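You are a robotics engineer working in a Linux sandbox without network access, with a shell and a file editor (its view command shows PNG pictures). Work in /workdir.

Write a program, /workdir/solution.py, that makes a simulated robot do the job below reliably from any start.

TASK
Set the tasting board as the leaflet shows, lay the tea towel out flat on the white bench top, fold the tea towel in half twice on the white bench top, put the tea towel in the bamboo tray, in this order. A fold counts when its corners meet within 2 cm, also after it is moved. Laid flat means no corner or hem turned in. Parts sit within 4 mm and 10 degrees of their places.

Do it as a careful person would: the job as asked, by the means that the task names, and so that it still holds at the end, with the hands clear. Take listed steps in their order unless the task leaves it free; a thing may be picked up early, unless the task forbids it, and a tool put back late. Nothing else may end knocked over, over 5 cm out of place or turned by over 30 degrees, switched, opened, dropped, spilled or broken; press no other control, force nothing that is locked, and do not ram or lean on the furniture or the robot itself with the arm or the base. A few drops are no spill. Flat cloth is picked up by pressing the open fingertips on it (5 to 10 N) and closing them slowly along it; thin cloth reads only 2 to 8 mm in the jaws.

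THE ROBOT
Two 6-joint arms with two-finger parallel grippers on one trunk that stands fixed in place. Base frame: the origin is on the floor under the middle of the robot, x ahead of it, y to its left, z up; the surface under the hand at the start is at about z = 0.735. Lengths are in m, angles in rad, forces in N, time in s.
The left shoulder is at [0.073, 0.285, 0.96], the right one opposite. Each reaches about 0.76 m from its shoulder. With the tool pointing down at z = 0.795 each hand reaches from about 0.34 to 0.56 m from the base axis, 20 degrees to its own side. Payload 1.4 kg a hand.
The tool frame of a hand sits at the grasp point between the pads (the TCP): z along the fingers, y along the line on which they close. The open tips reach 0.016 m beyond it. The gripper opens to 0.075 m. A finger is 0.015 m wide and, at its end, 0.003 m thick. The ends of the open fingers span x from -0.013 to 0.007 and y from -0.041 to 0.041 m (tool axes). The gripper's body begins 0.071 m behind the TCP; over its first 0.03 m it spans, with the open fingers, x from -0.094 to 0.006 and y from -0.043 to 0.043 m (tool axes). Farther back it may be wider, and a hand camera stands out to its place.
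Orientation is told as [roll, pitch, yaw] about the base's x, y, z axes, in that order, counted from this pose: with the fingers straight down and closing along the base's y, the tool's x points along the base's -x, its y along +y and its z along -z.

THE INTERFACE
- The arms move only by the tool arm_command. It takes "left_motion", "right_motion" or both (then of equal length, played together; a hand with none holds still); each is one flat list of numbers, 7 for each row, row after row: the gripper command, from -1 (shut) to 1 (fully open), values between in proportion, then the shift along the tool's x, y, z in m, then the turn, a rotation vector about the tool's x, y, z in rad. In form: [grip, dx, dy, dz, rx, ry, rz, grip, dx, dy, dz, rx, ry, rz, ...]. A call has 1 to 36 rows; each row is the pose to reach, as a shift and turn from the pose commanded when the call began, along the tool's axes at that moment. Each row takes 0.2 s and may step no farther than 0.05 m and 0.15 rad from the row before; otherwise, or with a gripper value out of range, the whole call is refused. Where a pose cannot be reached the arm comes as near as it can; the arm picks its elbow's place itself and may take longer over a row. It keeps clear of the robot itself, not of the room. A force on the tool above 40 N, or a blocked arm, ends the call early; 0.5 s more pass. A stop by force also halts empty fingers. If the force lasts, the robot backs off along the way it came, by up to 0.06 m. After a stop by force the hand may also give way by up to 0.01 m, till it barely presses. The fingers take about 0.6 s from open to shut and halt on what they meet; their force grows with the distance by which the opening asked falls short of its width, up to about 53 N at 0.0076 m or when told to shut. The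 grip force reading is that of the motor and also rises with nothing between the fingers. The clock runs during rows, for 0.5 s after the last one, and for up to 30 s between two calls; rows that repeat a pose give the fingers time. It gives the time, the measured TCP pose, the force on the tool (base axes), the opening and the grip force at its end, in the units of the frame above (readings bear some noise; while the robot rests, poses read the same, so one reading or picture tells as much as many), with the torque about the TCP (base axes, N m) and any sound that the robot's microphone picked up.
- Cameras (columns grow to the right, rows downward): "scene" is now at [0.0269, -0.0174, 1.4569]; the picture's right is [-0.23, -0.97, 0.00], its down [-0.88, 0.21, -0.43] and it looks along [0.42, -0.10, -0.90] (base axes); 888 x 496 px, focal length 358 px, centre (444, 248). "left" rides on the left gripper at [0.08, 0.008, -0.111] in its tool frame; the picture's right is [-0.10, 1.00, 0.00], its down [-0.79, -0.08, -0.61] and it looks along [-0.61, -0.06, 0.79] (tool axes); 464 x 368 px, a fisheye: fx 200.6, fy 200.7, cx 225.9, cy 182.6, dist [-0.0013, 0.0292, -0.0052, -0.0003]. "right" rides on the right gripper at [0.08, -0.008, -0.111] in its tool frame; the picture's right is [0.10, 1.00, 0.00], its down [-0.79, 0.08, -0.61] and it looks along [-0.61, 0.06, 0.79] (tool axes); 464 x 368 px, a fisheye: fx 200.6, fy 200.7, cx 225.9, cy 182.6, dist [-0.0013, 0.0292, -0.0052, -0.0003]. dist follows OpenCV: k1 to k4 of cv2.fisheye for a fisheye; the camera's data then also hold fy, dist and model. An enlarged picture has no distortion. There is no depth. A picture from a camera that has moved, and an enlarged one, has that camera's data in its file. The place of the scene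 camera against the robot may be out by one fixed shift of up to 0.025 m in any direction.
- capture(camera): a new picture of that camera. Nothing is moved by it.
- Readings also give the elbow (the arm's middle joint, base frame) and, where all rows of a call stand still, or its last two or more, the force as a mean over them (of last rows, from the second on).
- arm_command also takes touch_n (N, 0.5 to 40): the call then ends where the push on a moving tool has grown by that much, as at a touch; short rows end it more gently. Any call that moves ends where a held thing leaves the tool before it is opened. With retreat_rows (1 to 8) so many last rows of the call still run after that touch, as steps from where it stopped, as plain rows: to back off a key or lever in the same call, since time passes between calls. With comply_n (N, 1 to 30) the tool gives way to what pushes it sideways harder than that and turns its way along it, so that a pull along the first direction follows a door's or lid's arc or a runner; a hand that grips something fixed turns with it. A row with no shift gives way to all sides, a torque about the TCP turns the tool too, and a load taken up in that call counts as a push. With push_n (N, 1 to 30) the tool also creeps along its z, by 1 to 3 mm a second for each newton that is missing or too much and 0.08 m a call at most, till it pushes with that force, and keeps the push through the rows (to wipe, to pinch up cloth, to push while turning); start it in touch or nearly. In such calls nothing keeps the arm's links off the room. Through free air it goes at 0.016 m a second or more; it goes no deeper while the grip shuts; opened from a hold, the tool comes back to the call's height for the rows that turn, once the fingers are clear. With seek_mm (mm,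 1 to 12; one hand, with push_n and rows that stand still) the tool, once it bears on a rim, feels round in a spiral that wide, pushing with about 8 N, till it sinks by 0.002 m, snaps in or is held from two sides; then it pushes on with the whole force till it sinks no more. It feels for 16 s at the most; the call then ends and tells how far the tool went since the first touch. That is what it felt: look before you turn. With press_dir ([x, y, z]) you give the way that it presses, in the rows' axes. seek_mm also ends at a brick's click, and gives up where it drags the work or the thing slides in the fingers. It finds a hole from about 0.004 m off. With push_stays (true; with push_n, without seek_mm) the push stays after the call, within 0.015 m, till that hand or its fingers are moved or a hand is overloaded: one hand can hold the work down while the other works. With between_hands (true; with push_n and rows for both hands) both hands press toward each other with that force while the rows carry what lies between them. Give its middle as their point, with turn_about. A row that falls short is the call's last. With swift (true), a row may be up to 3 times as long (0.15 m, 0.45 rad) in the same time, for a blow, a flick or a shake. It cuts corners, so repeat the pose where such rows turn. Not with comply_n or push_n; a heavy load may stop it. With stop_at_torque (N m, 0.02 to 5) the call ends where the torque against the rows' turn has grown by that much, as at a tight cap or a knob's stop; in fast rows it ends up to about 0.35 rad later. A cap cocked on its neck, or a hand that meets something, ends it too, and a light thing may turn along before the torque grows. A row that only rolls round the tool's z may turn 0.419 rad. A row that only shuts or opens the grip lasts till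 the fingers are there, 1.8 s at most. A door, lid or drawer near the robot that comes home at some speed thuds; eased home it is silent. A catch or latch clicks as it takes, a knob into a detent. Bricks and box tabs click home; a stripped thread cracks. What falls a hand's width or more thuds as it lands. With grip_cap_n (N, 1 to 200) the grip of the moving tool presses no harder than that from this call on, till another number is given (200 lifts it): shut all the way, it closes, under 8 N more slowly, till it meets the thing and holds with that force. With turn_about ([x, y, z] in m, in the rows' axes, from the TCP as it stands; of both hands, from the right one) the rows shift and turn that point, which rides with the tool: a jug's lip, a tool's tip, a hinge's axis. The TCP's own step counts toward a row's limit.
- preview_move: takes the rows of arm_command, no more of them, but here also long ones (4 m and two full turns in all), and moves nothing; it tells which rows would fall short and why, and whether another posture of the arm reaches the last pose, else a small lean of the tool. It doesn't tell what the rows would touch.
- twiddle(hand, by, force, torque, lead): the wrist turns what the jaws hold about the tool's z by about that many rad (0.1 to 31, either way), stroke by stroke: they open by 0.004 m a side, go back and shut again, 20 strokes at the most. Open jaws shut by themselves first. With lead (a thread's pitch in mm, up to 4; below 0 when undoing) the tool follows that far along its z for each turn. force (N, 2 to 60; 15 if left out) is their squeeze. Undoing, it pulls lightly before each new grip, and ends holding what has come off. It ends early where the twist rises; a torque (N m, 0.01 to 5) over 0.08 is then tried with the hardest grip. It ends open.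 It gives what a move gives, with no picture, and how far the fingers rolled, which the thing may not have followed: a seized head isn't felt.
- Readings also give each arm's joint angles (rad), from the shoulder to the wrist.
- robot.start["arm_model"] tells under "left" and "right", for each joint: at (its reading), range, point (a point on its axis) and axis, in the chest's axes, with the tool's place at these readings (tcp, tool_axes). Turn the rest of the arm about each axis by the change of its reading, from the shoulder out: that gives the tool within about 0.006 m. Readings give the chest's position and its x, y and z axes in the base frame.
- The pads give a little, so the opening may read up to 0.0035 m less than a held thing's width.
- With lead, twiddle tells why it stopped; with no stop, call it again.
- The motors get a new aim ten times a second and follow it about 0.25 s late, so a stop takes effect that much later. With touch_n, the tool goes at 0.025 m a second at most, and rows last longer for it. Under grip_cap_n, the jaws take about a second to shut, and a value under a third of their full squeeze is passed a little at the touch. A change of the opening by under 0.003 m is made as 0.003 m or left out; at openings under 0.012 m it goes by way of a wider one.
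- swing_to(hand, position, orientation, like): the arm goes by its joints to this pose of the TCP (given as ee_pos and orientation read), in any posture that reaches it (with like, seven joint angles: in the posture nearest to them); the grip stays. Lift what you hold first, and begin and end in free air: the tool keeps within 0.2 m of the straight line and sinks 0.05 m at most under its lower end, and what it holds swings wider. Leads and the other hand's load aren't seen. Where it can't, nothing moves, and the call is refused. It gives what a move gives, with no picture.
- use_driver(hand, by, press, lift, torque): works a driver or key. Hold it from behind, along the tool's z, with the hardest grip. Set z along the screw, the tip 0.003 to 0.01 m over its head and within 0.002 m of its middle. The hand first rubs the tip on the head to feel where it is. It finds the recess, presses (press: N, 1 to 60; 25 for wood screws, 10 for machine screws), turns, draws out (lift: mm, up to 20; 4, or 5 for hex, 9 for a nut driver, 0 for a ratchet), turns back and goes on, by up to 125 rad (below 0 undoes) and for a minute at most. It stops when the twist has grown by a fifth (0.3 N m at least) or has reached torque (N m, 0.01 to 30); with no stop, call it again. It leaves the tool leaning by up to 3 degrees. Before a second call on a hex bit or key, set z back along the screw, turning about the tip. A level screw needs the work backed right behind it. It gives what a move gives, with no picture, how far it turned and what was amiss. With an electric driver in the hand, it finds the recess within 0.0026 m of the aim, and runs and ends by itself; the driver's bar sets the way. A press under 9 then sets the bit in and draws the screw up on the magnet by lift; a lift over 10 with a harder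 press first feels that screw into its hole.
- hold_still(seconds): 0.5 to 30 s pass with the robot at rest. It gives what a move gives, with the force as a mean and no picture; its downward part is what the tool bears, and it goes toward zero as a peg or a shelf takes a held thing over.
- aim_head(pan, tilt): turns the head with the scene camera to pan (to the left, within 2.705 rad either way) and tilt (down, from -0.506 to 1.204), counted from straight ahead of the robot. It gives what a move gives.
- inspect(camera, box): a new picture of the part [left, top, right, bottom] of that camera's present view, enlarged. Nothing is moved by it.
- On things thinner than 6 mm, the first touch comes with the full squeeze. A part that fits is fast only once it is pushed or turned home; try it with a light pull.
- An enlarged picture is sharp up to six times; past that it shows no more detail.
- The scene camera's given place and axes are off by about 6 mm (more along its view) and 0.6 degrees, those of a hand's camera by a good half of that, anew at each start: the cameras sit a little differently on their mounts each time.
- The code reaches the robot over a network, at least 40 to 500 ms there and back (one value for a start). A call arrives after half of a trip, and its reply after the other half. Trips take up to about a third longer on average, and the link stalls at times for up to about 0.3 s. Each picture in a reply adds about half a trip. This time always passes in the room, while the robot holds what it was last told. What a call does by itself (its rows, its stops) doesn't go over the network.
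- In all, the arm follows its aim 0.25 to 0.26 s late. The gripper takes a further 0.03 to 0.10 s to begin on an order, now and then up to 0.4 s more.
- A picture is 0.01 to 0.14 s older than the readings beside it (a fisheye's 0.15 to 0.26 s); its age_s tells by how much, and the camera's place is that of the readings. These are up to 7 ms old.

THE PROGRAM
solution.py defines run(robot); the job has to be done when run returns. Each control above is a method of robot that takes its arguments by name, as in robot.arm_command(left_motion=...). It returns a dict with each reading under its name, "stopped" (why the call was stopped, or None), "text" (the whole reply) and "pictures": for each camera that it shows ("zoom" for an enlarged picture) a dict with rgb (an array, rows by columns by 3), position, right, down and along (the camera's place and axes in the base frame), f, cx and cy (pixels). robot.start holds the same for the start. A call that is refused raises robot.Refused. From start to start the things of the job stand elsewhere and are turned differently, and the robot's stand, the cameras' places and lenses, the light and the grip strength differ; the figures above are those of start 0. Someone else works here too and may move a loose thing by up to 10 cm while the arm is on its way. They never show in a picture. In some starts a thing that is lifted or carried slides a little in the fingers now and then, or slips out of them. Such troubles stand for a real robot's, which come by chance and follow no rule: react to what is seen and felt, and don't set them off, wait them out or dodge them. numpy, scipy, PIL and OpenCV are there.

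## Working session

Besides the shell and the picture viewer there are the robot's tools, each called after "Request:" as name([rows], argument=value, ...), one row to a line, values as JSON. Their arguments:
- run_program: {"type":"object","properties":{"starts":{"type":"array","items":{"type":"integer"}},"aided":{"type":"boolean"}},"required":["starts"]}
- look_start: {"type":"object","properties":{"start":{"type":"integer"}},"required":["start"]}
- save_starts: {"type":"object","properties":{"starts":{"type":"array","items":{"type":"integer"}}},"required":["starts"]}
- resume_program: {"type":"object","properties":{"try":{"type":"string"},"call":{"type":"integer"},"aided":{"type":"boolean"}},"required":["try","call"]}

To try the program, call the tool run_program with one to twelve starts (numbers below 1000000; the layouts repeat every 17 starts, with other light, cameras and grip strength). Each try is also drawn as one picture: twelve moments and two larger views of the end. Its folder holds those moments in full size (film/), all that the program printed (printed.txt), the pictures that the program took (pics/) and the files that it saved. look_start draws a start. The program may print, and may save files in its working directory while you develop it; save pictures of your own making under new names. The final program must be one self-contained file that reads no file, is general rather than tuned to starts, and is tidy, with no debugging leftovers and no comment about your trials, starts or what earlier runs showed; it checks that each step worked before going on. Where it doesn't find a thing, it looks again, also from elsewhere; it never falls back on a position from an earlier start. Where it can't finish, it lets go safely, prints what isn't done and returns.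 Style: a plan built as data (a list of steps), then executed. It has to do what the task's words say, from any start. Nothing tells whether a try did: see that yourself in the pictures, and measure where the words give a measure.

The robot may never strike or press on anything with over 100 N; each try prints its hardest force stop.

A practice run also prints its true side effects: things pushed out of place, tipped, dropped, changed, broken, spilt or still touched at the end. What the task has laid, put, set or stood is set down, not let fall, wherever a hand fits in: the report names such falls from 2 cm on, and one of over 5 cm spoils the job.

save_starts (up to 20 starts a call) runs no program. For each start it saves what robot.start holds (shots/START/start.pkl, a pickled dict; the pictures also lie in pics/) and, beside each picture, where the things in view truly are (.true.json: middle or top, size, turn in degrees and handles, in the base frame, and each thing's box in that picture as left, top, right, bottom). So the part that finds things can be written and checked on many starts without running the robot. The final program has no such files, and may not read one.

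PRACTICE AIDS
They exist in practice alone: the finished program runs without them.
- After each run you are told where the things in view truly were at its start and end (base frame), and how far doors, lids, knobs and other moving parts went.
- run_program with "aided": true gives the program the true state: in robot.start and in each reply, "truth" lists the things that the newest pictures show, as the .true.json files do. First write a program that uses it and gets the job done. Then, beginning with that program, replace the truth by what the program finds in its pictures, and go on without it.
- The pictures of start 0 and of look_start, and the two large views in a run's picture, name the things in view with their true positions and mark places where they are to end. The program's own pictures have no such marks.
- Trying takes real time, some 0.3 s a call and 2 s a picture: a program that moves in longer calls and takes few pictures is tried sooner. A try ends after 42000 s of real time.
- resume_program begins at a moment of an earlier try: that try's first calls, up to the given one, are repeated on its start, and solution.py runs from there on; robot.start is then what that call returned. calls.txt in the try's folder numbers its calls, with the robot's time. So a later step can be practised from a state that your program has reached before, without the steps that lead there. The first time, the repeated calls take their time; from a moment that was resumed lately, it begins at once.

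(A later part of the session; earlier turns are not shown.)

Request:
run_program(starts=[204,205,206,207,208,210,211,213,214,216,217,220], aided=true)

```text
start 204: the program ran to its end; ended at 1655 s after 1367 calls; force stops 0; side effects: none; picture: runs/037_start204/film.png
truly, at the start (base frame, m): tasting board middle [0.426, -0.411, 0.743], turned -80.0 degrees; clay teapot middle [0.303, -0.228, 0.759], turned -94.0 degrees; teapot lid middle [0.256, -0.652, 0.748], turned 47.0 degrees; tasting cup middle [0.224, -0.519, 0.752], turned -142.0 degrees; tasting cup middle [0.268, -0.352, 0.752], turned -75.0 degrees; tasting cup middle [0.375, -0.608, 0.752], turned 158.0 degrees; tea towel middle [0.457, -0.099, 0.75], its own corners [[0.465, 0.023, 0.736], [0.414, -0.08, 0.736], [0.498, -0.199, 0.736], [0.527, -0.047, 0.736]], 32% lying open; white bench top top [0.52, -0.11, 0.735], turned -90.0 degrees; bamboo tray top [0.36, 0.225, 0.739], turned -90.0 degrees; bamboo tray middle [0.36, 0.225, 0.746], turned -90.0 degrees; dosing cup middle [0.37, -0.95, 0.754], turned -90.0 degrees
truly, at the end (base frame, m): tasting board middle [0.426, -0.411, 0.743], turned -80.0 degrees; clay teapot middle [0.462, -0.406, 0.769], turned -80.0 degrees; teapot lid middle [0.463, -0.405, 0.799], turned 86.0 degrees; tasting cup middle [0.397, -0.483, 0.762], turned -136.0 degrees; tasting cup middle [0.376, -0.352, 0.762], turned -85.0 degrees; tasting cup middle [0.387, -0.418, 0.762], turned 87.0 degrees; tea towel middle [0.36, -0.056, 0.738], its own corners [[0.204, -0.187, 0.736], [0.485, -0.188, 0.753], [0.503, 0.081, 0.739], [0.25, 0.09, 0.736]], 93% lying open; white bench top top [0.52, -0.11, 0.735], turned -90.0 degrees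; bamboo tray top [0.36, 0.225, 0.739], turned -90.0 degrees; bamboo tray middle [0.36, 0.225, 0.746], turned -90.0 degrees; leaflet middle [0.71, -0.391, 0.868], turned -101.0 degrees
put the cup 3 in its place: the hand's camera doesn't show the cup clearly
spread FAILED 0.93 [253 270] t=5356
real 5356 clock 1655.2 calls 1258

start 205: the program ran to its end; ended at 2674 s after 1752 calls; force stops 0; side effects: none; picture: runs/037_start205/film.png
truly, at the start (base frame, m): tasting board middle [0.475, -0.365, 0.743], turned -85.0 degrees; clay teapot middle [0.29, -0.153, 0.759], turned 73.0 degrees; teapot lid middle [0.228, -0.459, 0.748], turned -110.0 degrees; tasting cup middle [0.267, -0.269, 0.752], turned -103.0 degrees; tasting cup middle [0.339, -0.586, 0.752], turned 37.0 degrees; tasting cup middle [0.316, -0.412, 0.752], turned 160.0 degrees; tea towel middle [0.433, -0.137, 0.75], its own corners [[0.47, -0.029, 0.736], [0.407, -0.106, 0.736], [0.47, -0.221, 0.736], [0.481, -0.086, 0.736]], 33% lying open; white bench top top [0.52, -0.11, 0.735], turned -90.0 degrees; bamboo tray top [0.36, 0.225, 0.739], turned -90.0 degrees; bamboo tray middle [0.36, 0.225, 0.746], turned -90.0 degrees
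truly, at the end (base frame, m): tasting board middle [0.475, -0.364, 0.743], turned -85.0 degrees; clay teapot middle [0.513, -0.363, 0.769], turned -85.0 degrees; teapot lid middle [0.514, -0.363, 0.799], turned -45.0 degrees; tasting cup middle [0.436, -0.369, 0.762], turned 103.0 degrees; tasting cup middle [0.443, -0.434, 0.762], turned 51.0 degrees; tasting cup middle [0.431, -0.302, 0.762], turned -154.0 degrees; tea towel middle [0.403, -0.069, 0.738], its own corners [[0.445, 0.083, 0.742], [0.277, 0.047, 0.745], [0.286, -0.226, 0.744], [0.48, -0.206, 0.746]], 81% lying open; white bench top top [0.52, -0.11, 0.735], turned -90.0 degrees; bamboo tray top [0.36, 0.225, 0.739], turned -90.0 degrees
spread  0.99 [290 290] t=3837
fold_once  0.51 [3 5] t=3998
fold the towel in half again: the towel had to be moved within reach
fold the towel in half again: the towel had to be moved within reach
fold the towel in half again: the towel had to be moved within reach
fold_agai FAILED 0.51 [2 5] t=4247
time up in lay the towel out flat
real 8168 clock 2672.4 calls 1644

start 206: the program ran to its end; ended at 1836 s after 1291 calls; force stops 1, the hardest at 43 N; side effects: none; picture: runs/037_start206/film.png
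truly, at the start (base frame, m): tasting board middle [0.577, -0.36, 0.743], turned -93.0 degrees; clay teapot middle [0.409, -0.286, 0.759], turned -109.0 degrees; teapot lid middle [0.44, -0.147, 0.748], turned -139.0 degrees; tasting cup middle [0.323, -0.537, 0.752], turned 159.0 degrees; tasting cup middle [0.362, -0.068, 0.752], turned 98.0 degrees; tasting cup middle [0.331, -0.423, 0.752], turned 111.0 degrees; tea towel middle [0.494, 0.007, 0.749], its own corners [[0.49, 0.129, 0.736], [0.442, 0.027, 0.736], [0.551, -0.079, 0.736], [0.539, 0.075, 0.736]], 31% lying open; white bench top top [0.62, -0.01, 0.735], turned -90.0 degrees; bamboo tray top [0.46, 0.325, 0.739], turned -90.0 degrees; bamboo tray middle [0.46, 0.325, 0.746], turned -90.0 degrees
truly, at the end (base frame, m): tasting board middle [0.577, -0.361, 0.743], turned -93.0 degrees; clay teapot middle [0.612, -0.365, 0.769], turned -97.0 degrees; teapot lid middle [0.613, -0.365, 0.799], turned -162.0 degrees; tasting cup middle [0.538, -0.359, 0.762], turned -57.0 degrees; tasting cup middle [0.533, -0.426, 0.762], turned -46.0 degrees; tasting cup middle [0.541, -0.291, 0.762], turned -128.0 degrees; tea towel middle [0.415, -0.025, 0.738], its own corners [[0.563, -0.161, 0.736], [0.542, 0.119, 0.736], [0.261, 0.104, 0.736], [0.305, -0.175, 0.736]], 91% lying open; white bench top top [0.62, -0.01, 0.735], turned -90.0 degrees; bamboo tray top [0.46, 0.325, 0.739], turned -90.0 degrees; bamboo tray middle [0.46, 0.325, 0.746], turned -90.0 degrees
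spread FAILED 0.91 [258 281] t=5499
real 5499 clock 1836.3 calls 1239

start 207: the program ran to its end; ended at 1226 s after 994 calls; force stops 0; side effects: none; picture: runs/037_start207/film.png
truly, at the start (base frame, m): tasting board middle [0.556, -0.256, 0.743], turned -97.0 degrees; clay teapot middle [0.399, -0.103, 0.759], turned -90.0 degrees; teapot lid middle [0.383, -0.39, 0.748], turned -79.0 degrees; tasting cup middle [0.397, -0.281, 0.752], turned -70.0 degrees; tasting cup middle [0.313, -0.231, 0.752], turned -104.0 degrees; tasting cup middle [0.338, -0.504, 0.752], turned 117.0 degrees; tea towel middle [0.555, 0.071, 0.749], its own corners [[0.573, 0.199, 0.736], [0.509, 0.095, 0.736], [0.577, -0.025, 0.736], [0.617, 0.094, 0.736]], 35% lying open; white bench top top [0.62, 0.04, 0.735], turned -90.0 degrees; bamboo tray top [0.46, 0.375, 0.739], turned -90.0 degrees; dosing cup middle [0.47, -0.8, 0.754], turned -90.0 degrees; bamboo tray middle [0.46, 0.375, 0.746], turned -90.0 degrees; dosing cup middle [0.54, -0.81, 0.754], turned -90.0 degrees; dosing cup middle [0.465, -0.87, 0.754], turned -90.0 degrees; dosing cup middle [0.61, -0.81, 0.754], turned -90.0 degrees
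truly, at the end (base frame, m): tasting board middle [0.556, -0.256, 0.743], turned -97.0 degrees; clay teapot middle [0.592, -0.262, 0.769], turned -97.0 degrees; teapot lid middle [0.591, -0.261, 0.799], turned -56.0 degrees; tasting cup middle [0.524, -0.186, 0.762], turned 3.0 degrees; tasting cup middle [0.517, -0.252, 0.762], turned -10.0 degrees; tasting cup middle [0.51, -0.317, 0.762], turned 111.0 degrees; tea towel middle [0.427, 0.052, 0.743], its own corners [[0.383, 0.225, 0.736], [0.515, 0.136, 0.736], [0.481, -0.124, 0.736], [0.396, -0.035, 0.737]], 52% lying open; white bench top top [0.62, 0.04, 0.735], turned -90.0 degrees; bamboo tray top [0.46, 0.375, 0.739], turned -90.0 degrees; bamboo tray middle [0.46, 0.375, 0.746], turned -90.0 degrees; leaflet middle [0.802, -0.309, 0.868], turned -94.0 degrees
spread FAILED 0.52 [123 159] t=4104
real 4103 clock 1226.4 calls 965

start 208: the program ran to its end; ended at 772 s after 694 calls; force stops 0; side effects: none; picture: runs/037_start208/film.png
truly, at the start (base frame, m): tasting board middle [0.51, -0.305, 0.743], turned -103.0 degrees; clay teapot middle [0.367, -0.268, 0.759], turned -95.0 degrees; teapot lid middle [0.352, -0.449, 0.748], turned -165.0 degrees; tasting cup middle [0.278, -0.165, 0.752], turned 171.0 degrees; tasting cup middle [0.276, -0.255, 0.752], turned -40.0 degrees; tasting cup middle [0.267, -0.462, 0.752], turned -27.0 degrees; tea towel middle [0.461, -0.006, 0.75], its own corners [[0.495, 0.115, 0.736], [0.422, 0.025, 0.736], [0.474, -0.104, 0.736], [0.529, 0.009, 0.736]], 31% lying open; white bench top top [0.57, -0.01, 0.735], turned -90.0 degrees; bamboo tray top [0.41, 0.325, 0.739], turned -90.0 degrees; bamboo tray middle [0.41, 0.325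, 0.746], turned -90.0 degrees
truly, at the end (base frame, m): tasting board middle [0.51, -0.305, 0.743], turned -103.0 degrees; clay teapot middle [0.546, -0.315, 0.769], turned -103.0 degrees; teapot lid middle [0.547, -0.313, 0.799], turned -38.0 degrees; tasting cup middle [0.473, -0.296, 0.762], turned -141.0 degrees; tasting cup middle [0.487, -0.231, 0.762], turned -41.0 degrees; tasting cup middle [0.457, -0.361, 0.762], turned -39.0 degrees; tea towel middle [0.414, 0.33, 0.743], its own corners [[0.347, 0.259, 0.749], [0.355, 0.254, 0.743], [0.347, 0.255, 0.743], [0.343, 0.263, 0.741]], 27% lying open; white bench top top [0.57, -0.01, 0.735], turned -90.0 degrees; bamboo tray top [0.41, 0.325, 0.739], turned -90.0 degrees
put the teapot in its place: the teapot doesn't go into its place
spread  0.98 [283 288] t=1087
fold_once  0.53 [6 7] t=1289
fold the towel in half again: the towel had to be moved within reach
fold_agai  0.27 [22 23 29] t=1626
check_tra  0.27 [10 11 15] t=1791
real 1791 clock 771.3 calls 677

start 210: the program ran to its end; ended at 2231 s after 1637 calls; force stops 0; side effects: none; picture: runs/037_start210/film.png
truly, at the start (base frame, m): tasting board middle [0.563, -0.323, 0.743], turned -97.0 degrees; clay teapot middle [0.423, -0.266, 0.759], turned -94.0 degrees; teapot lid middle [0.359, -0.389, 0.748], turned -101.0 degrees; tasting cup middle [0.399, -0.083, 0.752], turned -21.0 degrees; tasting cup middle [0.474, -0.497, 0.752], turned 151.0 degrees; tasting cup middle [0.323, -0.502, 0.752], turned -160.0 degrees; tea towel middle [0.54, -0.087, 0.751], its own corners [[0.554, 0.031, 0.736], [0.495, -0.063, 0.736], [0.579, -0.19, 0.736], [0.593, -0.04, 0.736]], 31% lying open; white bench top top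 [0.62, -0.06, 0.735], turned -90.0 degrees; bamboo tray top [0.46, 0.275, 0.739], turned -90.0 degrees; bamboo tray middle [0.46, 0.275, 0.746], turned -90.0 degrees; dosing cup middle [0.47, -0.9, 0.754], turned -90.0 degrees
truly, at the end (base frame, m): tasting board middle [0.563, -0.323, 0.743], turned -97.0 degrees; clay teapot middle [0.6, -0.329, 0.769], turned -98.0 degrees; teapot lid middle [0.602, -0.328, 0.799], turned -88.0 degrees; tasting cup middle [0.53, -0.252, 0.762], turned 3.0 degrees; tasting cup middle [0.523, -0.319, 0.762], turned -75.0 degrees; tasting cup middle [0.515, -0.385, 0.762], turned -166.0 degrees; tea towel middle [0.499, 0.017, 0.74], its own corners [[0.578, -0.168, 0.745], [0.387, -0.044, 0.736], [0.456, 0.12, 0.74], [0.552, 0.078, 0.736]], 76% lying open; white bench top top [0.62, -0.06, 0.735], turned -90.0 degrees; bamboo tray top [0.46, 0.278, 0.739], turned -91.0 degrees
time up in lay the towel out flat
real 8092 clock 2229.7 calls 1571

start 211: the program ran to its end; ended at 2704 s after 1877 calls; force stops 0; side effects: none; picture: runs/037_start211/film.png
truly, at the start (base frame, m): tasting board middle [0.464, -0.47, 0.743], turned -76.0 degrees; clay teapot middle [0.354, -0.272, 0.759], turned -110.0 degrees; teapot lid middle [0.306, -0.45, 0.748], turned 131.0 degrees; tasting cup middle [0.225, -0.311, 0.752], turned 73.0 degrees; tasting cup middle [0.226, -0.413, 0.752], turned -117.0 degrees; tasting cup middle [0.227, -0.514, 0.752], turned -15.0 degrees; tea towel middle [0.388, -0.131, 0.75], its own corners [[0.363, -0.009, 0.736], [0.356, -0.121, 0.736], [0.439, -0.196, 0.736], [0.44, -0.088, 0.736]], 33% lying open; white bench top top [0.52, -0.06, 0.735], turned -90.0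 degrees; bamboo tray top [0.36, 0.275, 0.739], turned -90.0 degrees; bamboo tray middle [0.36, 0.275, 0.746], turned -90.0 degrees; leaflet middle [0.735, -0.417, 0.868], turned -82.0 degrees
truly, at the end (base frame, m): tasting board middle [0.464, -0.47, 0.743], turned -76.0 degrees; clay teapot middle [0.498, -0.463, 0.769], turned -75.0 degrees; teapot lid middle [0.499, -0.462, 0.799], turned 86.0 degrees; tasting cup middle [0.442, -0.545, 0.762], turned 87.0 degrees; tasting cup middle [0.41, -0.416, 0.762], turned -172.0 degrees; tasting cup middle [0.425, -0.48, 0.762], turned -91.0 degrees; tea towel middle [0.442, -0.044, 0.738], its own corners [[0.29, 0.099, 0.741], [0.346, -0.164, 0.736], [0.588, -0.188, 0.742], [0.579, 0.107, 0.746]], 96% lying open; white bench top top [0.52, -0.06, 0.735], turned -90.0 degrees; bamboo tray top [0.36, 0.275, 0.739], turned -90.0 degrees
time up in lay the towel out flat
real 8083 clock 2703.2 calls 1802

start 213: the program ran to its end; ended at 1636 s after 1187 calls; force stops 0; side effects: none; picture: runs/037_start213/film.png
truly, at the start (base frame, m): tasting board middle [0.511, -0.416, 0.743], turned -90.0 degrees; clay teapot middle [0.342, -0.342, 0.759], turned 160.0 degrees; teapot lid middle [0.354, -0.444, 0.748], turned -91.0 degrees; tasting cup middle [0.337, -0.575, 0.752], turned -89.0 degrees; tasting cup middle [0.309, -0.197, 0.752], turned 34.0 degrees; tasting cup middle [0.272, -0.455, 0.752], turned -127.0 degrees; tea towel middle [0.492, -0.01, 0.75], its own corners [[0.468, 0.111, 0.736], [0.445, 0.009, 0.736], [0.549, -0.079, 0.736], [0.535, 0.061, 0.736]], 31% lying open; white bench top top [0.57, -0.06, 0.735], turned -90.0 degrees; bamboo tray top [0.41, 0.275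, 0.739], turned -90.0 degrees; bamboo tray middle [0.41, 0.275, 0.746], turned -90.0 degrees; dosing cup middle [0.42, -0.9, 0.754], turned -90.0 degrees; dosing cup middle [0.49, -0.91, 0.754], turned -90.0 degrees
truly, at the end (base frame, m): tasting board middle [0.511, -0.416, 0.743], turned -90.0 degrees; clay teapot middle [0.547, -0.418, 0.769], turned -90.0 degrees; teapot lid middle [0.548, -0.416, 0.799], turned 9.0 degrees; tasting cup middle [0.471, -0.482, 0.762], turned -89.0 degrees; tasting cup middle [0.473, -0.349, 0.762], turned 34.0 degrees; tasting cup middle [0.471, -0.416, 0.762], turned 143.0 degrees; tea towel middle [0.454, -0.048, 0.739], its own corners [[0.348, 0.112, 0.736], [0.518, 0.077, 0.741], [0.458, -0.187, 0.745], [0.329, -0.173, 0.737]], 73% lying open; white bench top top [0.57, -0.06, 0.735], turned -90.0 degrees; bamboo tray top [0.41, 0.275, 0.739], turned -90.0 degrees; bamboo tray middle [0.41, 0.275, 0.746], turned -90.0 degrees; leaflet middle [0.751, -0.299, 0.868], turned -80.0 degrees
spread FAILED 0.73 [130 174] t=4277
real 4277 clock 1636.2 calls 1148

start 214: the program ran to its end; ended at 2610 s after 1891 calls; force stops 0; side effects: none; picture: runs/037_start214/film.png
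truly, at the start (base frame, m): tasting board middle [0.477, -0.236, 0.743], turned -99.0 degrees; clay teapot middle [0.327, -0.193, 0.759], turned -92.0 degrees; teapot lid middle [0.239, -0.316, 0.748], turned 21.0 degrees; tasting cup middle [0.242, -0.056, 0.752], turned 104.0 degrees; tasting cup middle [0.327, -0.492, 0.752], turned -169.0 degrees; tasting cup middle [0.228, -0.466, 0.752], turned 19.0 degrees; tea towel middle [0.439, 0.057, 0.751], its own corners [[0.431, 0.173, 0.736], [0.421, 0.066, 0.736], [0.491, -0.022, 0.736], [0.488, 0.104, 0.736]], 30% lying open; white bench top top [0.52, 0.04, 0.735], turned -90.0 degrees; bamboo tray top [0.36, 0.375, 0.739], turned -90.0 degrees; bamboo tray middle [0.36, 0.375, 0.746], turned -90.0 degrees
truly, at the end (base frame, m): tasting board middle [0.477, -0.236, 0.743], turned -99.0 degrees; clay teapot middle [0.513, -0.244, 0.769], turned -100.0 degrees; teapot lid middle [0.514, -0.243, 0.799], turned 130.0 degrees; tasting cup middle [0.449, -0.165, 0.762], turned 75.0 degrees; tasting cup middle [0.437, -0.231, 0.762], turned -38.0 degrees; tasting cup middle [0.427, -0.296, 0.762], turned 21.0 degrees; tea towel middle [0.404, 0.08, 0.737], its own corners [[0.28, 0.236, 0.736], [0.279, -0.045, 0.745], [0.463, -0.068, 0.744], [0.489, 0.221, 0.74]], 84% lying open; white bench top top [0.52, 0.04, 0.735], turned -90.0 degrees; bamboo tray top [0.36, 0.375, 0.739], turned -90.0 degrees; bamboo tray middle [0.36, 0.375, 0.746], turned -90.0 degrees; dosing cup middle [0.37, -0.8, 0.754], turned -90.0 degrees
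spread  0.98 [289 290] t=2590
fold_once  0.48 [ 8 18] t=2810
turn the towel lengthwise: the corners of the folded towel don't meet
time up in lay the towel out flat
real 8090 clock 2608.6 calls 1806

start 216: the program ran to its end; ended at 1687 s after 1403 calls; force stops 0; side effects: none; picture: runs/037_start216/film.png
truly, at the start (base frame, m): tasting board middle [0.466, -0.393, 0.743], turned -95.0 degrees; clay teapot middle [0.318, -0.397, 0.759], turned -105.0 degrees; teapot lid middle [0.228, -0.42, 0.748], turned -41.0 degrees; tasting cup middle [0.294, -0.249, 0.752], turned -87.0 degrees; tasting cup middle [0.256, -0.523, 0.752], turned -70.0 degrees; tasting cup middle [0.333, -0.171, 0.752], turned -93.0 degrees; tea towel middle [0.457, -0.053, 0.75], its own corners [[0.47, 0.049, 0.736], [0.441, -0.038, 0.736], [0.502, -0.148, 0.736], [0.488, 0.008, 0.74]], 28% lying open; white bench top top [0.52, -0.06, 0.735], turned -90.0 degrees; bamboo tray top [0.36, 0.275, 0.739], turned -90.0 degrees; bamboo tray middle [0.36, 0.275, 0.746], turned -90.0 degrees; leaflet middle [0.733, -0.359, 0.868], turned -93.0 degrees
truly, at the end (base frame, m): tasting board middle [0.466, -0.393, 0.743], turned -95.0 degrees; clay teapot middle [0.503, -0.397, 0.769], turned -95.0 degrees; tasting cup middle [0.433, -0.323, 0.762], turned -102.0 degrees; tasting cup middle [0.427, -0.389, 0.762], turned -145.0 degrees; tasting cup middle [0.421, -0.455, 0.762], turned -158.0 degrees; tea towel middle [0.373, -0.045, 0.737], its own corners [[0.435, 0.101, 0.74], [0.454, -0.178, 0.739], [0.258, -0.194, 0.746], [0.234, 0.093, 0.736]], 82% lying open; white bench top top [0.52, -0.06, 0.735], turned -90.0 degrees; bamboo tray top [0.36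, 0.275, 0.739], turned -90.0 degrees; bamboo tray middle [0.36, 0.275, 0.746], turned -90.0 degrees
spread FAILED 0.82 [197 201] t=4872
real 4872 clock 1687.4 calls 1294

start 217: the program ran to its end; ended at 1113 s after 776 calls; force stops 0; side effects: none; picture: runs/037_start217/film.png
truly, at the start (base frame, m): tasting board middle [0.572, -0.409, 0.743], turned -86.0 degrees; clay teapot middle [0.427, -0.34, 0.759], turned -73.0 degrees; teapot lid middle [0.442, -0.463, 0.748], turned -80.0 degrees; tasting cup middle [0.347, -0.443, 0.752], turned 82.0 degrees; tasting cup middle [0.413, -0.109, 0.752], turned 161.0 degrees; tasting cup middle [0.429, -0.556, 0.752], turned -171.0 degrees; tea towel middle [0.486, -0.088, 0.75], its own corners [[0.458, 0.033, 0.736], [0.443, -0.075, 0.736], [0.553, -0.178, 0.736], [0.517, -0.034, 0.736]], 31% lying open; white bench top top [0.62, -0.06, 0.735], turned -90.0 degrees; bamboo tray top [0.46, 0.275, 0.739], turned -90.0 degrees; bamboo tray middle [0.46, 0.275, 0.746], turned -90.0 degrees; dosing cup middle [0.47, -0.9, 0.754], turned -90.0 degrees
truly, at the end (base frame, m): tasting board middle [0.572, -0.409, 0.743], turned -86.0 degrees; clay teapot middle [0.609, -0.408, 0.769], turned -91.0 degrees; teapot lid middle [0.61, -0.407, 0.799], turned -66.0 degrees; tasting cup middle [0.528, -0.346, 0.762], turned 135.0 degrees; tasting cup middle [0.537, -0.48, 0.762], turned 4.0 degrees; tasting cup middle [0.531, -0.411, 0.762], turned 93.0 degrees; tea towel middle [0.469, 0.269, 0.743], its own corners [[0.534, 0.194, 0.747], [0.527, 0.191, 0.752], [0.543, 0.21, 0.742], [0.543, 0.205, 0.74]], 27% lying open; white bench top top [0.62, -0.06, 0.735], turned -90.0 degrees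; bamboo tray top [0.46, 0.275, 0.739], turned -90.0 degrees
spread  0.95 [265 290] t=2050
fold_once  0.52 [ 4 10] t=2252
fold the towel in half again: the towel had to be moved within reach
fold_agai  0.27 [23 27 30] t=2783
check_tra  0.27 [19 24 27] t=3014
real 3013 clock 1111.6 calls 746

start 220: the program ran to its end; ended at 2641 s after 1811 calls; force stops 0; side effects: none; picture: runs/037_start220/film.png
truly, at the start (base frame, m): tasting board middle [0.452, -0.4, 0.743], turned -78.0 degrees; clay teapot middle [0.449, -0.223, 0.759], turned -156.0 degrees; teapot lid middle [0.289, -0.421, 0.748], turned 96.0 degrees; tasting cup middle [0.29, -0.345, 0.752], turned 76.0 degrees; tasting cup middle [0.331, -0.065, 0.752], turned 4.0 degrees; tasting cup middle [0.312, -0.242, 0.752], turned -174.0 degrees; tea towel middle [0.437, 0.017, 0.75], its own corners [[0.392, 0.132, 0.736], [0.387, 0.024, 0.736], [0.512, -0.058, 0.736], [0.51, 0.089, 0.736]], 34% lying open; white bench top top [0.57, -0.01, 0.735], turned -90.0 degrees; bamboo tray top [0.41, 0.325, 0.739], turned -90.0 degrees; bamboo tray middle [0.41, 0.325, 0.746], turned -90.0 degrees
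truly, at the end (base frame, m): tasting board middle [0.452, -0.4, 0.743], turned -78.0 degrees; clay teapot middle [0.487, -0.395, 0.769], turned -78.0 degrees; teapot lid middle [0.488, -0.393, 0.799], turned 119.0 degrees; tasting cup middle [0.398, -0.344, 0.762], turned 58.0 degrees; tasting cup middle [0.428, -0.473, 0.762], turned -64.0 degrees; tasting cup middle [0.412, -0.408, 0.762], turned 59.0 degrees; tea towel middle [0.406, -0.005, 0.738], its own corners [[0.295, 0.148, 0.741], [0.432, 0.129, 0.746], [0.418, -0.156, 0.742], [0.284, -0.142, 0.747]], 70% lying open; white bench top top [0.57, -0.01, 0.735], turned -90.0 degrees; bamboo tray top [0.41, 0.325, 0.739], turned -90.0 degrees
time up in lay the towel out flat
real 8010 clock 2639.7 calls 1725
```

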